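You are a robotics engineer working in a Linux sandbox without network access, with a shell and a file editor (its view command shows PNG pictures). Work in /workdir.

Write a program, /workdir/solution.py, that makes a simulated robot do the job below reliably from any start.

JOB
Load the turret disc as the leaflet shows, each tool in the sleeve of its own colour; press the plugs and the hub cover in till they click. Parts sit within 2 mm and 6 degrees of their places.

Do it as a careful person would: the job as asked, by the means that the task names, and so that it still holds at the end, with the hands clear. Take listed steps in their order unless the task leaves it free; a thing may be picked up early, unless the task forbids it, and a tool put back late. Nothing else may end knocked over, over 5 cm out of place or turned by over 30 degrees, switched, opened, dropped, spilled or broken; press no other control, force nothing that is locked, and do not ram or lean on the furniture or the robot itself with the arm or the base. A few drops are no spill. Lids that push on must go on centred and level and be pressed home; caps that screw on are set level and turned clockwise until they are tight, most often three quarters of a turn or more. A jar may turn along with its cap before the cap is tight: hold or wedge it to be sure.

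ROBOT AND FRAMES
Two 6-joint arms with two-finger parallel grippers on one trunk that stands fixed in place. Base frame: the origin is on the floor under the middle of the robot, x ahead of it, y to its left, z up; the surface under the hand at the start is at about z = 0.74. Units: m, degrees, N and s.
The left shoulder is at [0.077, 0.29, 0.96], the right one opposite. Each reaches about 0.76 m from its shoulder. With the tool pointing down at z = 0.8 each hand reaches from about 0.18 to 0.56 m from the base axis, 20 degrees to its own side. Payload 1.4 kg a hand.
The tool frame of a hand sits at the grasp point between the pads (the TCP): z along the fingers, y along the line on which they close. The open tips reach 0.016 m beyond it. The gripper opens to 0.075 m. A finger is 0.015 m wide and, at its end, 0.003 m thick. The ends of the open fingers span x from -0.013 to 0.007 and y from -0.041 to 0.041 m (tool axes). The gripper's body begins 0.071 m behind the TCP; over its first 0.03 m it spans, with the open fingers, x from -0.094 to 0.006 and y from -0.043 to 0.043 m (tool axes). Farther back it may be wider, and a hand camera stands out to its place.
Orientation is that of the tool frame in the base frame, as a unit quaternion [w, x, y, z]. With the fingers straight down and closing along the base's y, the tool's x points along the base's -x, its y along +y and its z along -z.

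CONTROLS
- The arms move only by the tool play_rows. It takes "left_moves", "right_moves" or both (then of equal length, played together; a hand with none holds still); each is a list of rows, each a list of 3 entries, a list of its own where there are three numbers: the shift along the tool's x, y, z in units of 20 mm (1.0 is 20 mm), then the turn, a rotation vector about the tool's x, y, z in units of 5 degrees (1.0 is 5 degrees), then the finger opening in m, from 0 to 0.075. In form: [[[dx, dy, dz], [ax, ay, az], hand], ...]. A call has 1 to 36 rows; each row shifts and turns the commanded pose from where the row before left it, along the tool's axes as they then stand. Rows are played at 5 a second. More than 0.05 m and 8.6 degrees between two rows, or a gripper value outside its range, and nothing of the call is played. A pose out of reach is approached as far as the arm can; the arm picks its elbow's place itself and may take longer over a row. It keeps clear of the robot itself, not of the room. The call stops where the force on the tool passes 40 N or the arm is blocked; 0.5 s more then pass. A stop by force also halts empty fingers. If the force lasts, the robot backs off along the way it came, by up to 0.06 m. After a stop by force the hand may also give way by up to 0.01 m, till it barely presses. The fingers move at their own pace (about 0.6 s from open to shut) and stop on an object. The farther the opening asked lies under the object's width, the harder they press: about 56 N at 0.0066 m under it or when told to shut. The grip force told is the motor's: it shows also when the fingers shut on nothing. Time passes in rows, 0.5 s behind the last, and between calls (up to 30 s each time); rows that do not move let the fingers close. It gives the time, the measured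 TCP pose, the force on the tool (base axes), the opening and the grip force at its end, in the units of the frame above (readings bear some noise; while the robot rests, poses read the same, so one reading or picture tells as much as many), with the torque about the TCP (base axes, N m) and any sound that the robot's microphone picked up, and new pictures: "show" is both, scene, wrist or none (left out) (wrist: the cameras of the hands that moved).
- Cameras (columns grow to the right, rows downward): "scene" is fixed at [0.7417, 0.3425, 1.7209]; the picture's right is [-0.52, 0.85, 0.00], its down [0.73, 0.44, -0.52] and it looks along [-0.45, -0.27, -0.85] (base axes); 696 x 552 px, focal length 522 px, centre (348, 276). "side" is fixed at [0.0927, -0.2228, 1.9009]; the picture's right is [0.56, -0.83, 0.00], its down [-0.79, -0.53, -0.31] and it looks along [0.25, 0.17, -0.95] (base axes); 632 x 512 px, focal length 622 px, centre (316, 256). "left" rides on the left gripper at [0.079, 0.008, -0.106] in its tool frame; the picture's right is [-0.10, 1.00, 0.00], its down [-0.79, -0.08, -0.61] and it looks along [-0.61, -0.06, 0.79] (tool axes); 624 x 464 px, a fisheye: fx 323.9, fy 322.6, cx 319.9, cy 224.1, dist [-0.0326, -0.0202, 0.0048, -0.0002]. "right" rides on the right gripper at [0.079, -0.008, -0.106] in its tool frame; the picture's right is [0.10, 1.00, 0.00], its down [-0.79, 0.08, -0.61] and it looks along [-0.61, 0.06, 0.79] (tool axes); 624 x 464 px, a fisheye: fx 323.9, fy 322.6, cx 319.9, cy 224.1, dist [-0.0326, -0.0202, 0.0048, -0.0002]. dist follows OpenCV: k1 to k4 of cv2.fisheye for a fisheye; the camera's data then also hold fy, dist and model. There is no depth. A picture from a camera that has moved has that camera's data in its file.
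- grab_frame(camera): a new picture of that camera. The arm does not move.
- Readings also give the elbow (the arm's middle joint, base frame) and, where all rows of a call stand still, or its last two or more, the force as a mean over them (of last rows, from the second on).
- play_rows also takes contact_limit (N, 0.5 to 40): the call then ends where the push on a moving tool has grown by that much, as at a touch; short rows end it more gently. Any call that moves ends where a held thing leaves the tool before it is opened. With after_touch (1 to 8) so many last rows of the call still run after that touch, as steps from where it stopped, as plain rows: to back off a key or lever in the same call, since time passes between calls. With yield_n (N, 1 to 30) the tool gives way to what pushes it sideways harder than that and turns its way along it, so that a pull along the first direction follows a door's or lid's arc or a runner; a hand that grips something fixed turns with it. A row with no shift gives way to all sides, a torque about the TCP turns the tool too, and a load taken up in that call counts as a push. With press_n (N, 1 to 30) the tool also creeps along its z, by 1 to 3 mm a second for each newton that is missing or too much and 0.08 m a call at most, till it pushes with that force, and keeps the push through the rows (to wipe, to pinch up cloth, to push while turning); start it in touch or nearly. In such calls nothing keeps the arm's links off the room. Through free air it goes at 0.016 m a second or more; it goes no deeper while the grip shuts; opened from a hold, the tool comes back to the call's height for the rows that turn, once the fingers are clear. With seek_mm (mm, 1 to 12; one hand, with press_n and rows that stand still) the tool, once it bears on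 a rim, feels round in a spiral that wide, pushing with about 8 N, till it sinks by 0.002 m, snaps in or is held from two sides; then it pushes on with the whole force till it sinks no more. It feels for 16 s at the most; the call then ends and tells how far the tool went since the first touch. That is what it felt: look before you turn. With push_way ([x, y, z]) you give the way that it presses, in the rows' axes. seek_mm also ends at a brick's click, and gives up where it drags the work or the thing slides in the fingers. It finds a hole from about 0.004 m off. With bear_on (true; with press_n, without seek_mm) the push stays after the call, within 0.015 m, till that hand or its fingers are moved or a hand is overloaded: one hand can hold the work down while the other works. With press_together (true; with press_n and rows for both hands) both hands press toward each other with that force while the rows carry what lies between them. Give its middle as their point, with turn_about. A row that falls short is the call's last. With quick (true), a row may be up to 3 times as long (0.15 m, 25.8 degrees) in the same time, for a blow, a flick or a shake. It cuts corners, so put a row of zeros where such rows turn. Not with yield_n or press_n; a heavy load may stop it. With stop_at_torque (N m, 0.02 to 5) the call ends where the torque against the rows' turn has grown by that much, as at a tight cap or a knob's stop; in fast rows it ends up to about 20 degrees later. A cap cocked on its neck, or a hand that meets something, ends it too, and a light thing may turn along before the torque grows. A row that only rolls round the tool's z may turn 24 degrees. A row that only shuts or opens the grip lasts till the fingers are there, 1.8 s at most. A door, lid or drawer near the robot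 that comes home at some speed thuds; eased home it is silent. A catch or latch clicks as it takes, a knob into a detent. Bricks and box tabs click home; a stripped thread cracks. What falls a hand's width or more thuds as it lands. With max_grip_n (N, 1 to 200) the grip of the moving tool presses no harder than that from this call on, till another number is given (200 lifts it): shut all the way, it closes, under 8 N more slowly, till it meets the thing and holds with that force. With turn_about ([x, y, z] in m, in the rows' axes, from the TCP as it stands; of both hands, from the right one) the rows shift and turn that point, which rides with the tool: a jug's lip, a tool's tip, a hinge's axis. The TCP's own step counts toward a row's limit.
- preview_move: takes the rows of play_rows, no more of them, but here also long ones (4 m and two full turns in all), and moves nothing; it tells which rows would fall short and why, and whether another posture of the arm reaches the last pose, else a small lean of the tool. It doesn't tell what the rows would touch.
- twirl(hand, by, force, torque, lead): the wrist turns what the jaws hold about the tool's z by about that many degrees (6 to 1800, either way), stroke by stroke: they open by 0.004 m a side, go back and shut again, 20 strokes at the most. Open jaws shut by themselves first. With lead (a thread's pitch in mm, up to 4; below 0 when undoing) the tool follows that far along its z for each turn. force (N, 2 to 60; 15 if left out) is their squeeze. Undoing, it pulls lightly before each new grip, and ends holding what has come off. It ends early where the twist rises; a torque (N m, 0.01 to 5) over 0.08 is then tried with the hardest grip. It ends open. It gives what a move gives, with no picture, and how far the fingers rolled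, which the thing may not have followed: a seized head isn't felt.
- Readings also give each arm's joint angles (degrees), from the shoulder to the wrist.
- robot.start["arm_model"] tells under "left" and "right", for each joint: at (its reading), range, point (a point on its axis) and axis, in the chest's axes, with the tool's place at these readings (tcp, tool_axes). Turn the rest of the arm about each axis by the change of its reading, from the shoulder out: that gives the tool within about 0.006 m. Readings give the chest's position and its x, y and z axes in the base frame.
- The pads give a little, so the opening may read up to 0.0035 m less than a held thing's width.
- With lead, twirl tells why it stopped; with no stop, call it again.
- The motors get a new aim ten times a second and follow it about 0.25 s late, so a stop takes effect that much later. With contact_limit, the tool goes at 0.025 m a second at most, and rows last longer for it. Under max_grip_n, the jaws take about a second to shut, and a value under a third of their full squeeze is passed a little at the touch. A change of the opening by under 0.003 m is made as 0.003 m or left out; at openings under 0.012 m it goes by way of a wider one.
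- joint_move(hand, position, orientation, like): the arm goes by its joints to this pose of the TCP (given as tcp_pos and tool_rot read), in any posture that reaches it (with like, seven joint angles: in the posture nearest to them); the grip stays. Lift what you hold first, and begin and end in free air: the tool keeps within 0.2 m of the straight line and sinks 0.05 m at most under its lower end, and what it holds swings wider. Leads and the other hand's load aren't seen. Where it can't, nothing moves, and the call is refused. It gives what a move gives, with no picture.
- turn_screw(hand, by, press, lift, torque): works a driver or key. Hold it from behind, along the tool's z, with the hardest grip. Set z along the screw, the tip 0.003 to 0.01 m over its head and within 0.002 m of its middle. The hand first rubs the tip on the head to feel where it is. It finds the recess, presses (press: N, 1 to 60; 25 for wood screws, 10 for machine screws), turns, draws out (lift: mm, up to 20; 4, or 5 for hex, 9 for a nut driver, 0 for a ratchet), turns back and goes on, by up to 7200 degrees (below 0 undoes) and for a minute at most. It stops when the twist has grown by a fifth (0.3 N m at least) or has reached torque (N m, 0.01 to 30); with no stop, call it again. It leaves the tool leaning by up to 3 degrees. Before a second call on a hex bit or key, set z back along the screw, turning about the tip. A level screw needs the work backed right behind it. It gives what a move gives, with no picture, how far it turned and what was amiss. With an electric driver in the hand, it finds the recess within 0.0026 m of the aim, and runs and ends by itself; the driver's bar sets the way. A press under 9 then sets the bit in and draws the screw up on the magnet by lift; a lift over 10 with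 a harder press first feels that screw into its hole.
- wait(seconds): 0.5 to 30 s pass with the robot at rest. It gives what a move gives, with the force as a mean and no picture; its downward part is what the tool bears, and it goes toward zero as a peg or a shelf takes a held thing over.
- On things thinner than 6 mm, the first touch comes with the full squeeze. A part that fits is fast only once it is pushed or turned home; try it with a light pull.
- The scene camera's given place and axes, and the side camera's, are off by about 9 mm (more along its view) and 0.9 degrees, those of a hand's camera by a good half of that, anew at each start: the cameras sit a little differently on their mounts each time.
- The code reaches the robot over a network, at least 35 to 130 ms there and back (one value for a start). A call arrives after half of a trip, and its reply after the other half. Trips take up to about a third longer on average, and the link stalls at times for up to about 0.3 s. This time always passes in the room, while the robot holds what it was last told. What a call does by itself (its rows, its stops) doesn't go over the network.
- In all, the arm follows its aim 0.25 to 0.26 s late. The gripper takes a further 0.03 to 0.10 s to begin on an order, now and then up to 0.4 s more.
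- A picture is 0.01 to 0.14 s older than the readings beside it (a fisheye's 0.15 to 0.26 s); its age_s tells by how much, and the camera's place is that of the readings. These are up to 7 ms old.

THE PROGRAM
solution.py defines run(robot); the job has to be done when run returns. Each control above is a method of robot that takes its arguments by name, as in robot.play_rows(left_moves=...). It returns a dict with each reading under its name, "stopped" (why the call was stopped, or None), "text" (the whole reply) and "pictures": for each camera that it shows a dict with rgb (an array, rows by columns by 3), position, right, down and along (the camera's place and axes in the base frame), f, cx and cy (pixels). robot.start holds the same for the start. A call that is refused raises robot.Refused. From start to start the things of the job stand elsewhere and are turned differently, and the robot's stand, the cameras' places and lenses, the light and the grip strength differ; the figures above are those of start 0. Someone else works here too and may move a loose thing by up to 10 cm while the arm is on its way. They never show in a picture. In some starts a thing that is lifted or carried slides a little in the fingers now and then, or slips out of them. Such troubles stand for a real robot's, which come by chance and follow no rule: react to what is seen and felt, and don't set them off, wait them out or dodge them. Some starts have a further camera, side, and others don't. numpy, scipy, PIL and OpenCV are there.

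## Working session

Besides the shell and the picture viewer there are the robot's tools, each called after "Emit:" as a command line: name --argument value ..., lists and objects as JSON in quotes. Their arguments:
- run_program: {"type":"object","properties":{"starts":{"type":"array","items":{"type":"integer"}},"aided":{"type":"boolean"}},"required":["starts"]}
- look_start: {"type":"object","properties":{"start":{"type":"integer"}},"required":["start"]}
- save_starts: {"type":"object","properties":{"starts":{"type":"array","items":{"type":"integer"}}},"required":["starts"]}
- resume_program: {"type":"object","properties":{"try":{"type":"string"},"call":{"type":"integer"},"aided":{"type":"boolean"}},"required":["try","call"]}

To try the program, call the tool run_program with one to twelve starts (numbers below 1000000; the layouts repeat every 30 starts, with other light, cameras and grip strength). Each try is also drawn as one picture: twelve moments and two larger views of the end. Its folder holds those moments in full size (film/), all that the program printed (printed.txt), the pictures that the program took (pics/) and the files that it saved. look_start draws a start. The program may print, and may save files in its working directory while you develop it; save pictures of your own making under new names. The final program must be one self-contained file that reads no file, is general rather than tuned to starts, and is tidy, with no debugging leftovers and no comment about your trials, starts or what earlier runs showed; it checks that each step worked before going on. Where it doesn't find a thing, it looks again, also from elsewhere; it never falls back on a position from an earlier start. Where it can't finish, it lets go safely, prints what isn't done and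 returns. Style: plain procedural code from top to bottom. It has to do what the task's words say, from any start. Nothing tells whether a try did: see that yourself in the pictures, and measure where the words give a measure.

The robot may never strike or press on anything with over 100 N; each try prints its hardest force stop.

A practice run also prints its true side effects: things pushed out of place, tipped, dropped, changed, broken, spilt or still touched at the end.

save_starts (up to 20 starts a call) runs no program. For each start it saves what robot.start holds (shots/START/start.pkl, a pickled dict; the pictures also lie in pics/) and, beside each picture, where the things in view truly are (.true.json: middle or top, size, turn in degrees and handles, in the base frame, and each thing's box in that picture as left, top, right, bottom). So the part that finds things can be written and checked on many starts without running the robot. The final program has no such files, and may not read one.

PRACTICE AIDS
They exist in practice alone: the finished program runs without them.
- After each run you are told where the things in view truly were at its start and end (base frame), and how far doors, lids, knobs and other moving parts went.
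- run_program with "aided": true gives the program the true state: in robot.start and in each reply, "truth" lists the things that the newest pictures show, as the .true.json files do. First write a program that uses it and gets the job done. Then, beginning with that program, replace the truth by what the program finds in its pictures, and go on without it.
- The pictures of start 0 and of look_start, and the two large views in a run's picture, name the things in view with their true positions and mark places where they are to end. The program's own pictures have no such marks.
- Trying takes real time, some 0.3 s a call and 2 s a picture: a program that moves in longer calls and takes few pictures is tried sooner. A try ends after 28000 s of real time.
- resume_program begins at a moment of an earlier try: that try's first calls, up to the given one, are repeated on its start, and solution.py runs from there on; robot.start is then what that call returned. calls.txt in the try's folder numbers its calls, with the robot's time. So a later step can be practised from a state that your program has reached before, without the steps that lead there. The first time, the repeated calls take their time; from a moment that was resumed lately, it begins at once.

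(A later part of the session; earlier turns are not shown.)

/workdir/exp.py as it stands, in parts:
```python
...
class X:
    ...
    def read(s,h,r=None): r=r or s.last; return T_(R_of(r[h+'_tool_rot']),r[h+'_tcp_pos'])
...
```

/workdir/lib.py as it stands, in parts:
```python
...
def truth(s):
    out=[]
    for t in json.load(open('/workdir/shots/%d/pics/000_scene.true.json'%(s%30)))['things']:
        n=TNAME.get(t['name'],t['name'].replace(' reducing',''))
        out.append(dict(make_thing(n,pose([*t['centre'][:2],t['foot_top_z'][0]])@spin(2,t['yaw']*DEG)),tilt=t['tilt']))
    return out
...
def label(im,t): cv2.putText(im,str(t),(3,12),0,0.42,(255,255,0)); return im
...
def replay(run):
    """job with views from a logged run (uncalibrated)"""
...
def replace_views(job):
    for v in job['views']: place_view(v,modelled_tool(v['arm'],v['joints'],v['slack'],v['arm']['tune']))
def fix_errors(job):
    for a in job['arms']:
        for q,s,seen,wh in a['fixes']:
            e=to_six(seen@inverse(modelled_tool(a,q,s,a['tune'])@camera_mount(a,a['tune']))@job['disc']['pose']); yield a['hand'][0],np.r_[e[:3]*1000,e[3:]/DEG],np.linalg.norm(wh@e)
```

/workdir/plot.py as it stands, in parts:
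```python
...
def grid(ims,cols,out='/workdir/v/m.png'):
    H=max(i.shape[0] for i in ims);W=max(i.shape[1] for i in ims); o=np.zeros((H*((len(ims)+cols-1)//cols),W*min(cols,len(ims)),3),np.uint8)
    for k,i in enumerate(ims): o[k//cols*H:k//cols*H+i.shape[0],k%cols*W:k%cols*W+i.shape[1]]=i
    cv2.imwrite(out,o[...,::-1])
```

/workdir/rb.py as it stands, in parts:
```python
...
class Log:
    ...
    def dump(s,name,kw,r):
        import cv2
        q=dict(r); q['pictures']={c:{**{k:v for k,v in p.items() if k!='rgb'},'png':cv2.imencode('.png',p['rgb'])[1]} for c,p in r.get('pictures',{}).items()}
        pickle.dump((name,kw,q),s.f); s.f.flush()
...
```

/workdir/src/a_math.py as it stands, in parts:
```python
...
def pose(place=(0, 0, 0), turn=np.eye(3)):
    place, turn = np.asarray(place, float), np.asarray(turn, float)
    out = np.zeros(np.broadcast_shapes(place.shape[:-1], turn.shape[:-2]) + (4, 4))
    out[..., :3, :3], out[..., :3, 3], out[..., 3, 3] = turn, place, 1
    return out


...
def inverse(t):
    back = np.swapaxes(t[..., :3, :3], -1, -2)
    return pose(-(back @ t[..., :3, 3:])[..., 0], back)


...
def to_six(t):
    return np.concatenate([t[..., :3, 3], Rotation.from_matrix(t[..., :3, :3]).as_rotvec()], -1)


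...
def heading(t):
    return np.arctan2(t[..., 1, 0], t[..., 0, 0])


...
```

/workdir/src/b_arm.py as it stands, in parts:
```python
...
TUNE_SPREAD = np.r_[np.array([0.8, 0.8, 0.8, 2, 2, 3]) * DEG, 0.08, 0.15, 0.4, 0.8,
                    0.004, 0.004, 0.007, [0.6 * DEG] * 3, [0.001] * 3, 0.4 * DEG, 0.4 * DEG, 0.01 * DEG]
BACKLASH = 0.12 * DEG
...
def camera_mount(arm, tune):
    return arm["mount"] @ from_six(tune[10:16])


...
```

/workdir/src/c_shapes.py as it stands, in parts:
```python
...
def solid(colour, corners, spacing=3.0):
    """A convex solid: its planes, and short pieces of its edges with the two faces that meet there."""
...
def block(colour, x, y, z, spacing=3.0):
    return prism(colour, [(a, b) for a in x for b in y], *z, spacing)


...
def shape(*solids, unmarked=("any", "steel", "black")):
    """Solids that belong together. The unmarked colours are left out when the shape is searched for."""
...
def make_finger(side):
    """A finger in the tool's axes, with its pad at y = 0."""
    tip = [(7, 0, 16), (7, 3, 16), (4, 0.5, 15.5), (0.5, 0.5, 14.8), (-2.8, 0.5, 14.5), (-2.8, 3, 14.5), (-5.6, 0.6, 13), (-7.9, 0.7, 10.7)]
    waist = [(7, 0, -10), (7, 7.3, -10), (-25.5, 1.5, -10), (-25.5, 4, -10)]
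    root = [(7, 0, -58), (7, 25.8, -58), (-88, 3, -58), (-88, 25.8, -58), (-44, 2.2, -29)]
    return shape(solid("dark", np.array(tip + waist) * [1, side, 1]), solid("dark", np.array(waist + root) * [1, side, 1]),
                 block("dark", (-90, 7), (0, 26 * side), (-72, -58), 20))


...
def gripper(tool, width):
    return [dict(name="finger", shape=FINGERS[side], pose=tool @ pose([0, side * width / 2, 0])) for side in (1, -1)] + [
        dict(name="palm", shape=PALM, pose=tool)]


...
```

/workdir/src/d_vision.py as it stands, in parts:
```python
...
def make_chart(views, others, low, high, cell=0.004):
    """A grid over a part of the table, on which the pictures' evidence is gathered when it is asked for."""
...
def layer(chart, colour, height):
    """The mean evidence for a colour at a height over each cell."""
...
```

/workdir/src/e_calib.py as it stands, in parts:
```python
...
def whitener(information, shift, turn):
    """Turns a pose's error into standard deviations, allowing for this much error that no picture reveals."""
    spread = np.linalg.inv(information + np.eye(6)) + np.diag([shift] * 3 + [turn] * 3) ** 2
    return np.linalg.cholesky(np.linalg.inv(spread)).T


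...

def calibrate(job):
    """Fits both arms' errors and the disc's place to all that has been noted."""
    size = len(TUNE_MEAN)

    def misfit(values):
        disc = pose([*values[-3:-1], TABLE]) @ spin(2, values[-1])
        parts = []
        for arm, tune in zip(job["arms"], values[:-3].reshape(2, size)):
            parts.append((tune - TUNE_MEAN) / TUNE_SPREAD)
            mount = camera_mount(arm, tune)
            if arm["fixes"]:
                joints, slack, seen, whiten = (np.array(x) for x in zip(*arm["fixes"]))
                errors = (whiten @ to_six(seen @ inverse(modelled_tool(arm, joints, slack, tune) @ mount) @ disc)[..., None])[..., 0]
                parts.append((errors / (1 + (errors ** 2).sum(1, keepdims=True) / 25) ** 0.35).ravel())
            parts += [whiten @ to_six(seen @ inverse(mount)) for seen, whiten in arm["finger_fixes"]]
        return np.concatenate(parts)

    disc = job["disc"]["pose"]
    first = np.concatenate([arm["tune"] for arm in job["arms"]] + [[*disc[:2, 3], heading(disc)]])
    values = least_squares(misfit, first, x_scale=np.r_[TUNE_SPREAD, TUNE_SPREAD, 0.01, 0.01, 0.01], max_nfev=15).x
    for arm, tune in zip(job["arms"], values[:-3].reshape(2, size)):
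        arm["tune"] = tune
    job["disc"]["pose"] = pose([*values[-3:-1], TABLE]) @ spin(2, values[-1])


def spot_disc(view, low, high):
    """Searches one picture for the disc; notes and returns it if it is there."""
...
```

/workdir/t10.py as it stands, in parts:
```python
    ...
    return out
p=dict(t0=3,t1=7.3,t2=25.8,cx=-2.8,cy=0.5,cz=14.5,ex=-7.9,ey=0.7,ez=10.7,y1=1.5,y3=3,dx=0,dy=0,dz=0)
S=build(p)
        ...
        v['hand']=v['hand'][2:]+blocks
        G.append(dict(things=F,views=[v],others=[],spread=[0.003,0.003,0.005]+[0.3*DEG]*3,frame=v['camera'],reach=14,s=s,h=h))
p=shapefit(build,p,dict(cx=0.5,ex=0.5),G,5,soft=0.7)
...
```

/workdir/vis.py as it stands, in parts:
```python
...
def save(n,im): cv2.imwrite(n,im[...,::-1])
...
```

View /workdir/v/m.png

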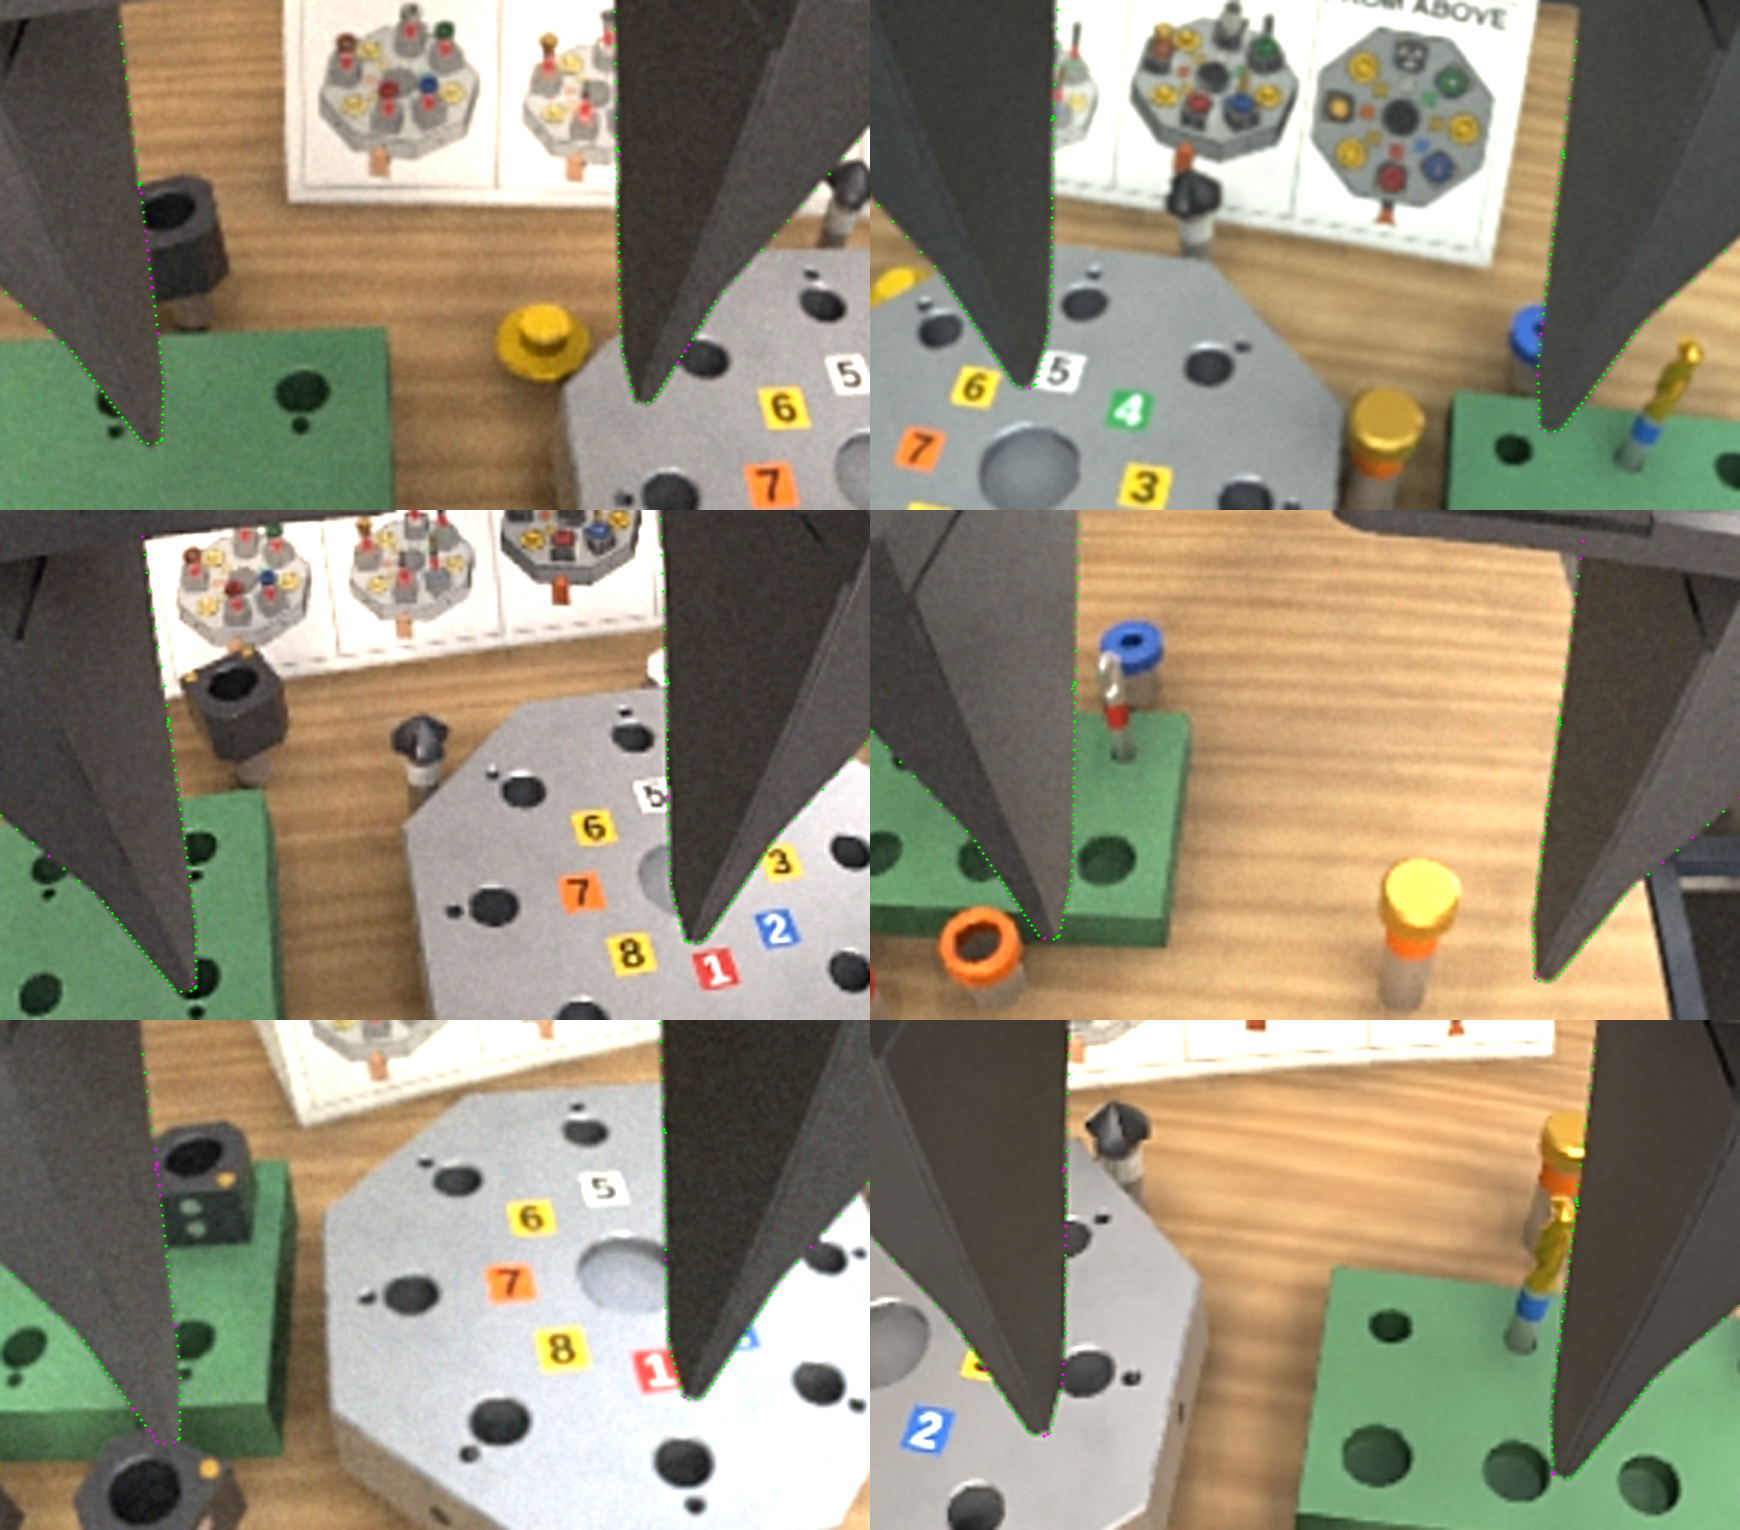

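```bash
cd /workdir && python - <<'E'
s=open('t10.py').read()
s=s.replace("p=dict(t0=3,t1=7.3,t2=25.8,cx=-2.8,cy=0.5,cz=14.5,ex=-7.9,ey=0.7,ez=10.7,y1=1.5,y3=3,dx=0,dy=0,dz=0)","p=dict(t0=3.1,t1=7.57,t2=27.35,cx=-3,cy=0.05,cz=15.3,ex=-8.4,ey=0.05,ez=11,y1=0.35,y3=8.4,dx=-0.8,dy=0,dz=-0.3)")
s=s.replace("reach=14","reach=24").replace("G,5,","G,4,").replace("[0.003,0.003,0.005]","[0.003,0.003,0.006]")
open('t10.py','w').write(s)
E
python t10.py
```

```text
rms 0.315 share 0.769 t0=3.12 t1=7.59 t2=27.38 cx=-3.17 cy=0.03 cz=15.30 ex=-8.80 ey=0.08 ez=10.76 y1=0.36 y3=8.40 dx=-1.50 dy=0.20 dz=-0.14
rms 0.313 share 0.769 
rms 0.313 share 0.769 
rms 0.312 share 0.769 t0=3.11(0.08) t1=7.58(0.08) t2=27.37(0.11) cx=-3.14(0.40) cy=0.03(0.18) cz=15.32(0.65) ex=-8.93(0.43) ey=0.06(0.15) ez=10.60(0.87) y1=0.35(0.06) y3=8.38(0.18) dx=-1.49(0.56) dy=0.20(0.40) dz=-0.17(0.66)
[-0.047  0.021  0.049  0.012 -0.065 -0.107] [2.757 2.945 6.402 0.126 0.114 0.251] [0.73 0.78 0.77 0.77 0.74 0.74 0.73 0.82 0.78 0.81 0.76 0.81 0.71 0.8  0.8  0.74 0.81 0.72 0.8  0.81 0.75 0.73 0.77 0.79 0.76 0.78 0.8  0.79 0.74 0.77 0.79 0.82 0.76 0.81 0.79 0.76 0.71 0.78 0.77
 0.76 0.71 0.76 0.76 0.81 0.76 0.79 0.76 0.79 0.74 0.78 0.75 0.81 0.71 0.78 0.76 0.77 0.75 0.83 0.7  0.81]
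[-0.021 -0.162 10.041] [4.517 2.958 5.426]
```

```bash
cd /workdir && python - <<'E'
p='src/c_shapes.py'; s=open(p).read()
a=s.index('    tip = [(7, 0, 16)'); b=s.index('    return shape(solid("dark", np.array(tip + waist)')
s=s[:a]+'''    tip = [(6.3, 0, 15.8), (6.3, 3.1, 15.8), (-3.8, 0, 15.1), (-3.8, 3.1, 15.1), (-9.6, 0, 10.4)]
    waist = [(6.3, 0, -10.2), (6.3, 7.6, -10.2), (-26.2, 0.35, -10.2), (-26.2, 4, -10.2)]
    root = [(6.3, 0, -58.2), (6.3, 27.4, -58.2), (-88.7, 8.4, -58.2), (-88.7, 25, -58.2)]
'''+s[b:]
s=s.replace('solid("dark", np.array(tip + waist) * [1, side, 1])','solid("dark", np.array(tip + waist) * [1, side, 1], 1.5)').replace('block("dark", (-90, 7), (0, 26 * side), (-72, -58), 20))','block("dark", (-90, 6.3), (0, 28 * side), (-72, -58), 50))')
open(p,'w').write(s)
p='src/e_calib.py'; s=open(p).read()
s=s.replace('''def calibrate(job):''','''def note_fingers(views):
    """Finds the open fingers in the clearest of these pictures, and so where the camera sits on the hand."""
    trials = []
    for view in views:
        fingers = gripper(view["tool"], view["width"])[:2]
        for reach in (24, 12):
            result = fit(fingers, [dict(view, hand=view["hand"][2:])], [], [0.006] * 3 + [0.2 * DEG] * 3, reach, view["tool"])
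        tool = fingers[0]["pose"] @ pose([0, -view["width"] / 2, 0])
        trials.append((result["share"], inverse(tool) @ view["camera"], whitener(result["information"], 0.0004, DEG)))
    views[0]["arm"]["finger_fixes"] = [max(trials, key=lambda trial: trial[0])[1:]]


def calibrate(job):''')
open(p,'w').write(s)
s=open('lib.py').read()
s+='''
def calibrated(run):
    job=replay(run); V=job['views']
    for a in job['arms']: note_fingers([v for v in V if v['arm'] is a][:4])
    for v in V:
        d=spot_disc(v,(0.2,-0.35),(0.66,0.3))
        if d: job['disc']=d
    calibrate(job); replace_views(job); return job
'''
open('lib.py','w').write(s)
E
cat > t1.py <<'E'
from lib import *
ims=[]
for s in (0,2,7,8,14,17):
    job=calibrated('015_start%d'%s); E=list(fix_errors(job)); e=np.array([x[1] for x in E])
    print(s,job['disc']['pose'][:2,3],'%.2f'%(heading(job['disc']['pose'])/DEG),'rms',np.sqrt((e**2).mean(0)))
    for a in job['arms']: print('    ',a['tune'][10:16]*[1000,1000,1000,57.3,57.3,57.3],to_six(a['finger_fixes'][0][0]@inverse(camera_mount(a,a['tune'])))[:3]*1000, a['tune'][:6]/DEG)
E
python t1.py
python - <<'E'
import sys; sys.path.insert(0,'/workdir')
from lib import *
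im=np.full((900,1700,3),255,np.uint8)
def P(x,y): return int(850-y*1000),int(880-x*1000)
for x in np.arange(0,0.9,0.1): cv2.line(im,P(x,-.8),P(x,.8),(220,220,220)); cv2.putText(im,'%.1f'%x,P(x,.84),0,.5,(0,0,0))
for y in np.arange(-.8,0.81,0.1): cv2.line(im,P(0,y),P(.85,y),(220,220,220)); cv2.putText(im,'%.1f'%y,P(0,y),0,.5,(0,0,0))
for s in range(30):
    for t in truth(s):
        c=dict(holder=(0,0,0),sleeve=(255,0,0),tool=(0,0,255),plug=(200,170,0))[t['kind']]; x,y=t['pose'][:2,3]
        cv2.circle(im,P(x,y),4,c,-1 if t['pose'][2,3]<0.7415 else 1)
        r=min(np.hypot(x-0.06,y-0.3),np.hypot(x-0.06,y+0.3))
        if r>0.52 or t['tilt']>5 or abs(y)>0.6: cv2.putText(im,str(s),P(x,y-0.005),0,.45,c); print(s,t['name'],t['pose'][:3,3],'%.2f'%r,t['tilt'])
for sd in(1,-1):
    for r in (480,570,650): cv2.circle(im,P(0.06,0.3*sd),r,(0,180,0))
from PIL import Image; Image.fromarray(im).save('/workdir/v/m.png')
E
```

```text
0 [ 0.384 -0.053] -0.13 rms [0.526 0.731 0.569 0.143 0.193 0.125]
     [-2.698 -0.585 -8.159 -0.588 -0.249  0.05 ] [0.161 0.22  0.126] [-0.726  0.342  0.042 -1.186  1.292  3.883]
     [ 0.901 -2.083  2.193  0.279 -0.338 -0.431] [-0.232 -0.111  0.35 ] [ 0.247  0.227 -0.303 -0.586 -1.07   1.869]
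2 [ 0.415 -0.054] -0.60 rms [0.427 0.703 0.681 0.139 0.143 0.135]
     [ 2.162 -3.856  1.622 -0.312  0.005 -0.134] [0.074 0.016 0.272] [-0.893  0.516  0.287  2.243  0.571  0.567]
     [ 1.513  2.195  2.548  0.238  0.299 -0.258] [ 0.027 -0.27   0.251] [-0.373  0.158  0.308  3.669  0.128  2.127]
7 [ 0.429 -0.099] -0.13 rms [0.839 0.647 0.515 0.147 0.126 0.193]
     [ 2.607  1.146  2.861  0.504  0.008 -0.408] [-0.347 -0.135  0.285] [ 0.028  0.19   0.003 -0.235  0.186 -0.821]
     [-2.906  0.539  3.839 -0.328  0.281  0.191] [ 0.011 -0.195  0.308] [-0.723  0.26   0.027  0.276  2.297 -1.738]
8 [0.384 0.043] -1.06 rms [0.451 0.684 0.702 0.294 0.101 0.101]
     [-5.898 -1.131  6.534 -0.197 -0.343 -0.081] [ 0.125 -0.047  0.073] [-1.436  0.631 -0.356 -1.288  1.49   0.999]
     [ 4.093  4.748  3.537 -0.123  0.11   0.043] [-0.009  0.089  0.158] [-0.297  0.183  0.23   0.241 -1.883 -0.621]
14 [0.374 0.043] -1.37 rms [0.618 0.497 0.426 0.104 0.135 0.061]
     [ 1.463 -4.017 -2.855 -0.259 -0.307 -0.512] [-0.069 -0.118  0.349] [-0.923  0.163  0.328 -0.42  -1.404 -0.184]
     [ 2.758 -1.948  4.152 -0.379  0.346 -0.057] [ 0.16  -0.076  0.284] [-1.679  0.379  0.559  2.509  1.56   2.323]
17 [ 0.422 -0.204] -0.39 rms [0.786 0.665 0.577 0.168 0.269 0.225]
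     [ 1.582  0.57   6.948  0.033  0.326 -0.329] [ 0.084 -0.259  0.195] [-0.631  0.314 -0.497  1.361 -0.082  1.967]
     [ 1.149 -4.34  -0.63  -0.233 -0.111 -0.051] [0.118 0.07  0.162] [-0.866  0.272  0.237  1.661  1.317  1.174]
1 holder [0.66  0.362 0.74 ] 0.60 0
1 white sleeve [0.585 0.002 0.74 ] 0.60 0
3 holder [0.684 0.208 0.74 ] 0.63 0
3 green sleeve [ 0.601 -0.298  0.74 ] 0.54 0
3 white tool [ 0.645 -0.015  0.74 ] 0.65 0
3 orange sleeve [ 0.607 -0.138  0.74 ] 0.57 0
4 holder [0.634 0.227 0.74 ] 0.58 0
4 green sleeve [ 0.639 -0.287  0.74 ] 0.58 0
4 white sleeve [ 0.564 -0.53   0.74 ] 0.55 0
4 plug [0.621 0.132 0.74 ] 0.59 0
5 red sleeve [ 0.57 -0.5   0.74] 0.55 0
5 holder [0.651 0.155 0.74 ] 0.61 0
5 holder [0.549 0.037 0.74 ] 0.56 0
5 white tool [ 0.57  -0.576  0.74 ] 0.58 0
5 orange sleeve [ 0.582 -0.186  0.74 ] 0.53 0
7 holder [0.595 0.166 0.74 ] 0.55 0
7 red sleeve [ 0.588 -0.497  0.74 ] 0.56 0
7 blue sleeve [ 0.402 -0.582  0.73 ] 0.44 82
7 white sleeve [ 0.582 -0.176  0.74 ] 0.54 0
7 white tool [ 0.624 -0.35   0.74 ] 0.57 0
7 holder [0.608 0.28  0.74 ] 0.55 0
7 orange sleeve [ 0.505 -0.599  0.74 ] 0.54 0
7 plug [0.54  0.016 0.74 ] 0.56 0
8 holder [0.588 0.317 0.74 ] 0.53 0
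9 holder [0.593 0.328 0.74 ] 0.53 0
9 green sleeve [0.584 0.027 0.74 ] 0.59 0
9 holder [0.608 0.399 0.74 ] 0.56 0
9 white sleeve [ 0.56  -0.494  0.74 ] 0.54 0
9 orange tool [ 0.581 -0.08   0.74 ] 0.57 0
10 red sleeve [0.587 0.068 0.74 ] 0.58 0
10 holder [0.62 0.43 0.74] 0.57 0
10 white sleeve [ 0.549 -0.031  0.74 ] 0.56 0
10 plug [0.606 0.338 0.74 ] 0.55 0
11 blue sleeve [ 0.594 -0.4    0.74 ] 0.54 0
11 holder [0.624 0.141 0.74 ] 0.59 0
11 orange sleeve [ 0.602 -0.512  0.74 ] 0.58 0
12 holder [0.672 0.402 0.74 ] 0.62 0
12 white tool [ 0.591 -0.228  0.74 ] 0.54 0
13 holder [0.619 0.234 0.74 ] 0.56 0
14 orange tool [ 0.633 -0.301  0.74 ] 0.57 0
15 red sleeve [ 0.544 -0.076  0.74 ] 0.53 0
15 white tool [ 0.575 -0.42   0.74 ] 0.53 0
15 orange tool [0.513 0.037 0.74 ] 0.52 0
17 red tool [ 0.467 -0.623  0.744] 0.52 0
17 green sleeve [ 0.549 -0.587  0.74 ] 0.57 0
17 holder [0.648 0.143 0.74 ] 0.61 0
17 orange sleeve [ 0.509 -0.669  0.74 ] 0.58 0
17 plug [ 0.609 -0.265  0.74 ] 0.55 0
18 holder [0.643 0.268 0.74 ] 0.58 0
18 red tool [ 0.575 -0.468  0.744] 0.54 0
18 green sleeve [ 0.573 -0.181  0.74 ] 0.53 0
18 green tool [ 0.573 -0.414  0.744] 0.53 0
18 white sleeve [ 0.624 -0.45   0.74 ] 0.58 0
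18 orange sleeve [ 0.55  -0.549  0.74 ] 0.55 0
19 holder [0.673 0.08  0.74 ] 0.65 0
19 red sleeve [ 0.555 -0.496  0.74 ] 0.53 0
19 red tool [ 0.49  -0.608  0.744] 0.53 0
19 white sleeve [ 0.504 -0.694  0.74 ] 0.59 0
20 holder [0.664 0.317 0.74 ] 0.60 0
20 green sleeve [ 0.592 -0.192  0.74 ] 0.54 0
20 holder [0.642 0.398 0.74 ] 0.59 0
20 orange sleeve [ 0.603 -0.34   0.74 ] 0.54 0
20 orange tool [0.607 0.178 0.74 ] 0.56 0
21 holder [0.624 0.161 0.74 ] 0.58 0
21 holder [0.686 0.36  0.74 ] 0.63 0
21 green sleeve [ 0.612 -0.317  0.74 ] 0.55 0
21 white sleeve [ 0.631 -0.413  0.74 ] 0.58 0
21 orange sleeve [ 0.633 -0.248  0.74 ] 0.58 0
21 orange tool [ 0.566 -0.161  0.74 ] 0.52 0
22 blue sleeve [ 0.574 -0.008  0.74 ] 0.59 0
22 holder [0.609 0.471 0.74 ] 0.58 0
23 holder [0.563 0.489 0.74 ] 0.54 0
23 orange tool [ 0.535 -0.078  0.74 ] 0.52 0
24 red sleeve [ 0.595 -0.252  0.74 ] 0.54 0
24 green sleeve [0.619 0.152 0.74 ] 0.58 0
24 holder [0.531 0.593 0.74 ] 0.55 0
24 orange tool [ 0.642 -0.014  0.74 ] 0.65 0
24 plug [0.724 0.413 0.74 ] 0.67 0
25 holder [0.571 0.152 0.74 ] 0.53 0
25 holder [0.623 0.249 0.74 ] 0.57 0
26 red sleeve [ 0.619 -0.185  0.74 ] 0.57 0
26 holder [0.736 0.445 0.74 ] 0.69 0
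26 white sleeve [ 0.606 -0.41   0.74 ] 0.56 0
26 orange tool [ 0.643 -0.25   0.74 ] 0.59 0
26 plug [0.641 0.307 0.74 ] 0.58 0
27 holder [0.64  0.347 0.74 ] 0.58 0
27 orange sleeve [ 0.585 -0.074  0.74 ] 0.57 0
28 holder [0.567 0.065 0.74 ] 0.56 0
28 holder [0.663 0.295 0.74 ] 0.60 0
29 plug [0.591 0.126 0.74 ] 0.56 0
```

View /workdir/v/m.png

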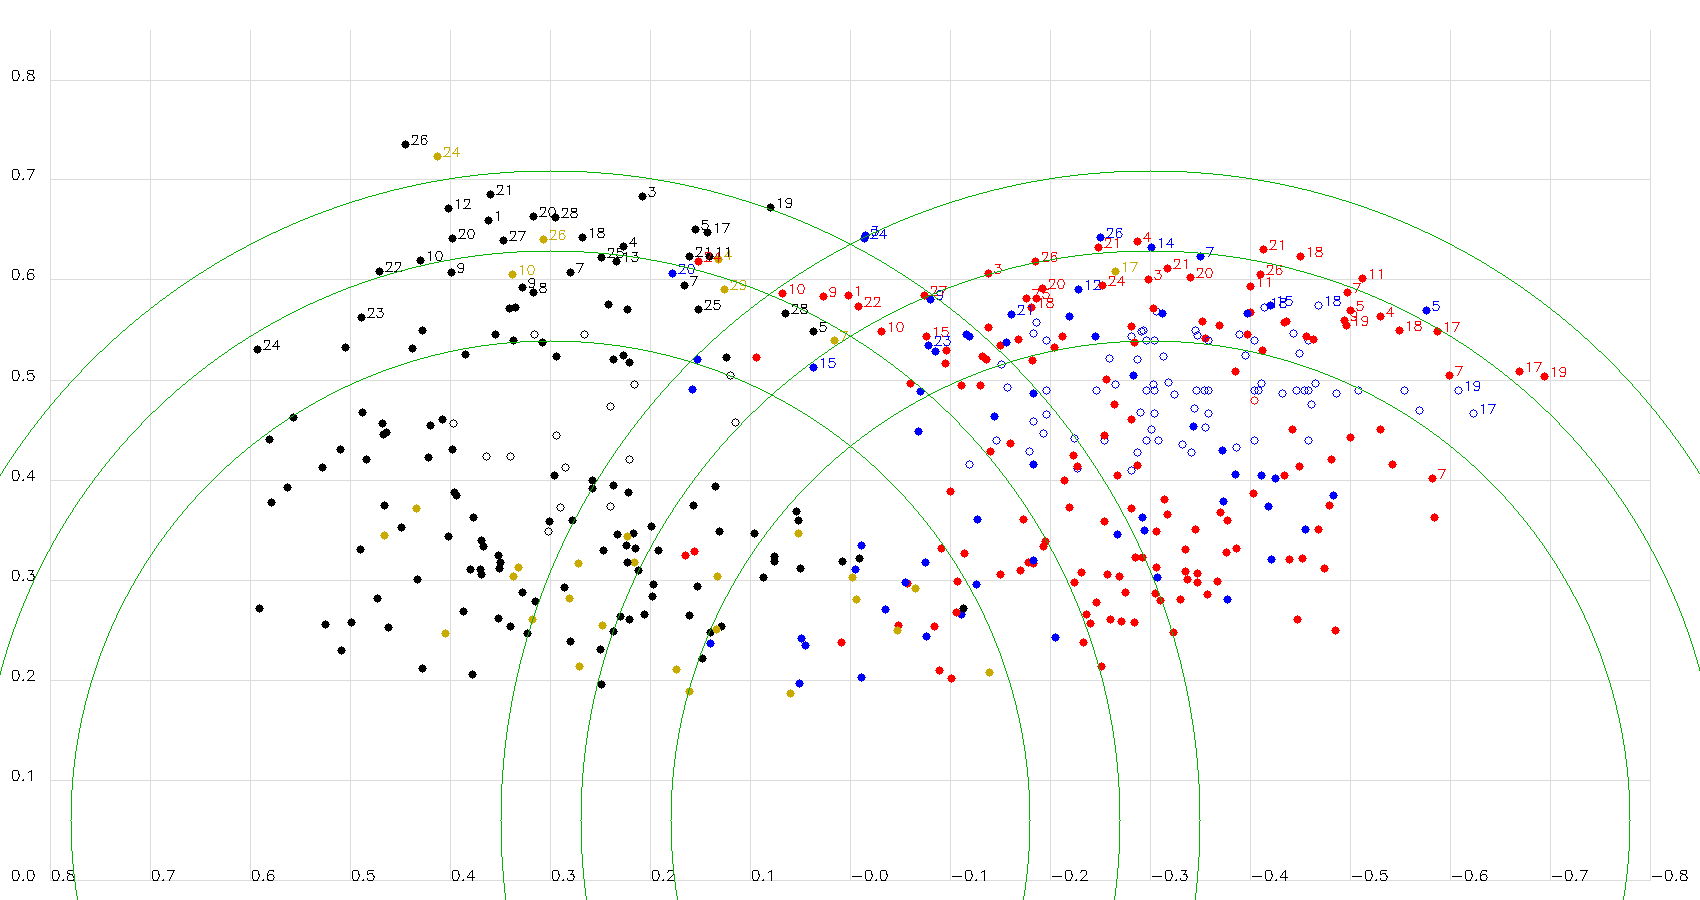

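```bash
cd /workdir && sed -i 's/\[0.6 \* DEG\] \* 3, \[0.001\] \* 3, 0.4 \* DEG/[0.4 * DEG] * 3, 0.001, 0.001, 0.002, 0.4 * DEG/' src/b_arm.py && cat > t11.py <<'E'
from lib import *
ims=[]
for s in (0,2,7,8,14,17):
    job=calibrated('015_start%d'%s); V=job['views']
    pickle.dump(job,open('v/job%d.pkl'%s,'wb'))
    chart=make_chart(V,[],(0.05,-0.95),(1.05,0.95),0.005)
    w=layer(chart,COLOURS.index('wood'),TABLE)
    im=cv2.applyColorMap(np.clip(w[::-1,::-1]*500+128,0,255).astype(np.uint8),cv2.COLORMAP_JET)[...,::-1].copy()
    m=cv2.morphologyEx((w>0.05).astype(np.uint8),cv2.MORPH_OPEN,np.ones((3,3))); P=chart['grid'][m>0]; print(s,P.min(0),P.max(0))
    ims.append(label(cv2.resize(im,None,fx=2,fy=2),s))
grid(ims,2)
E
python t11.py
```

```text
0 [ 0.155 -0.705  0.   ] [0.86  0.595 0.   ]
2 [ 0.18 -0.71  0.  ] [0.89  0.595 0.   ]
7 [ 0.2  -0.75  0.  ] [0.905 0.55  0.   ]
8 [ 0.145 -0.61   0.   ] [0.865 0.7   0.   ]
14 [ 0.13 -0.61  0.  ] [0.86  0.695 0.   ]
17 [ 0.19 -0.86  0.  ] [0.895 0.445 0.   ]
```

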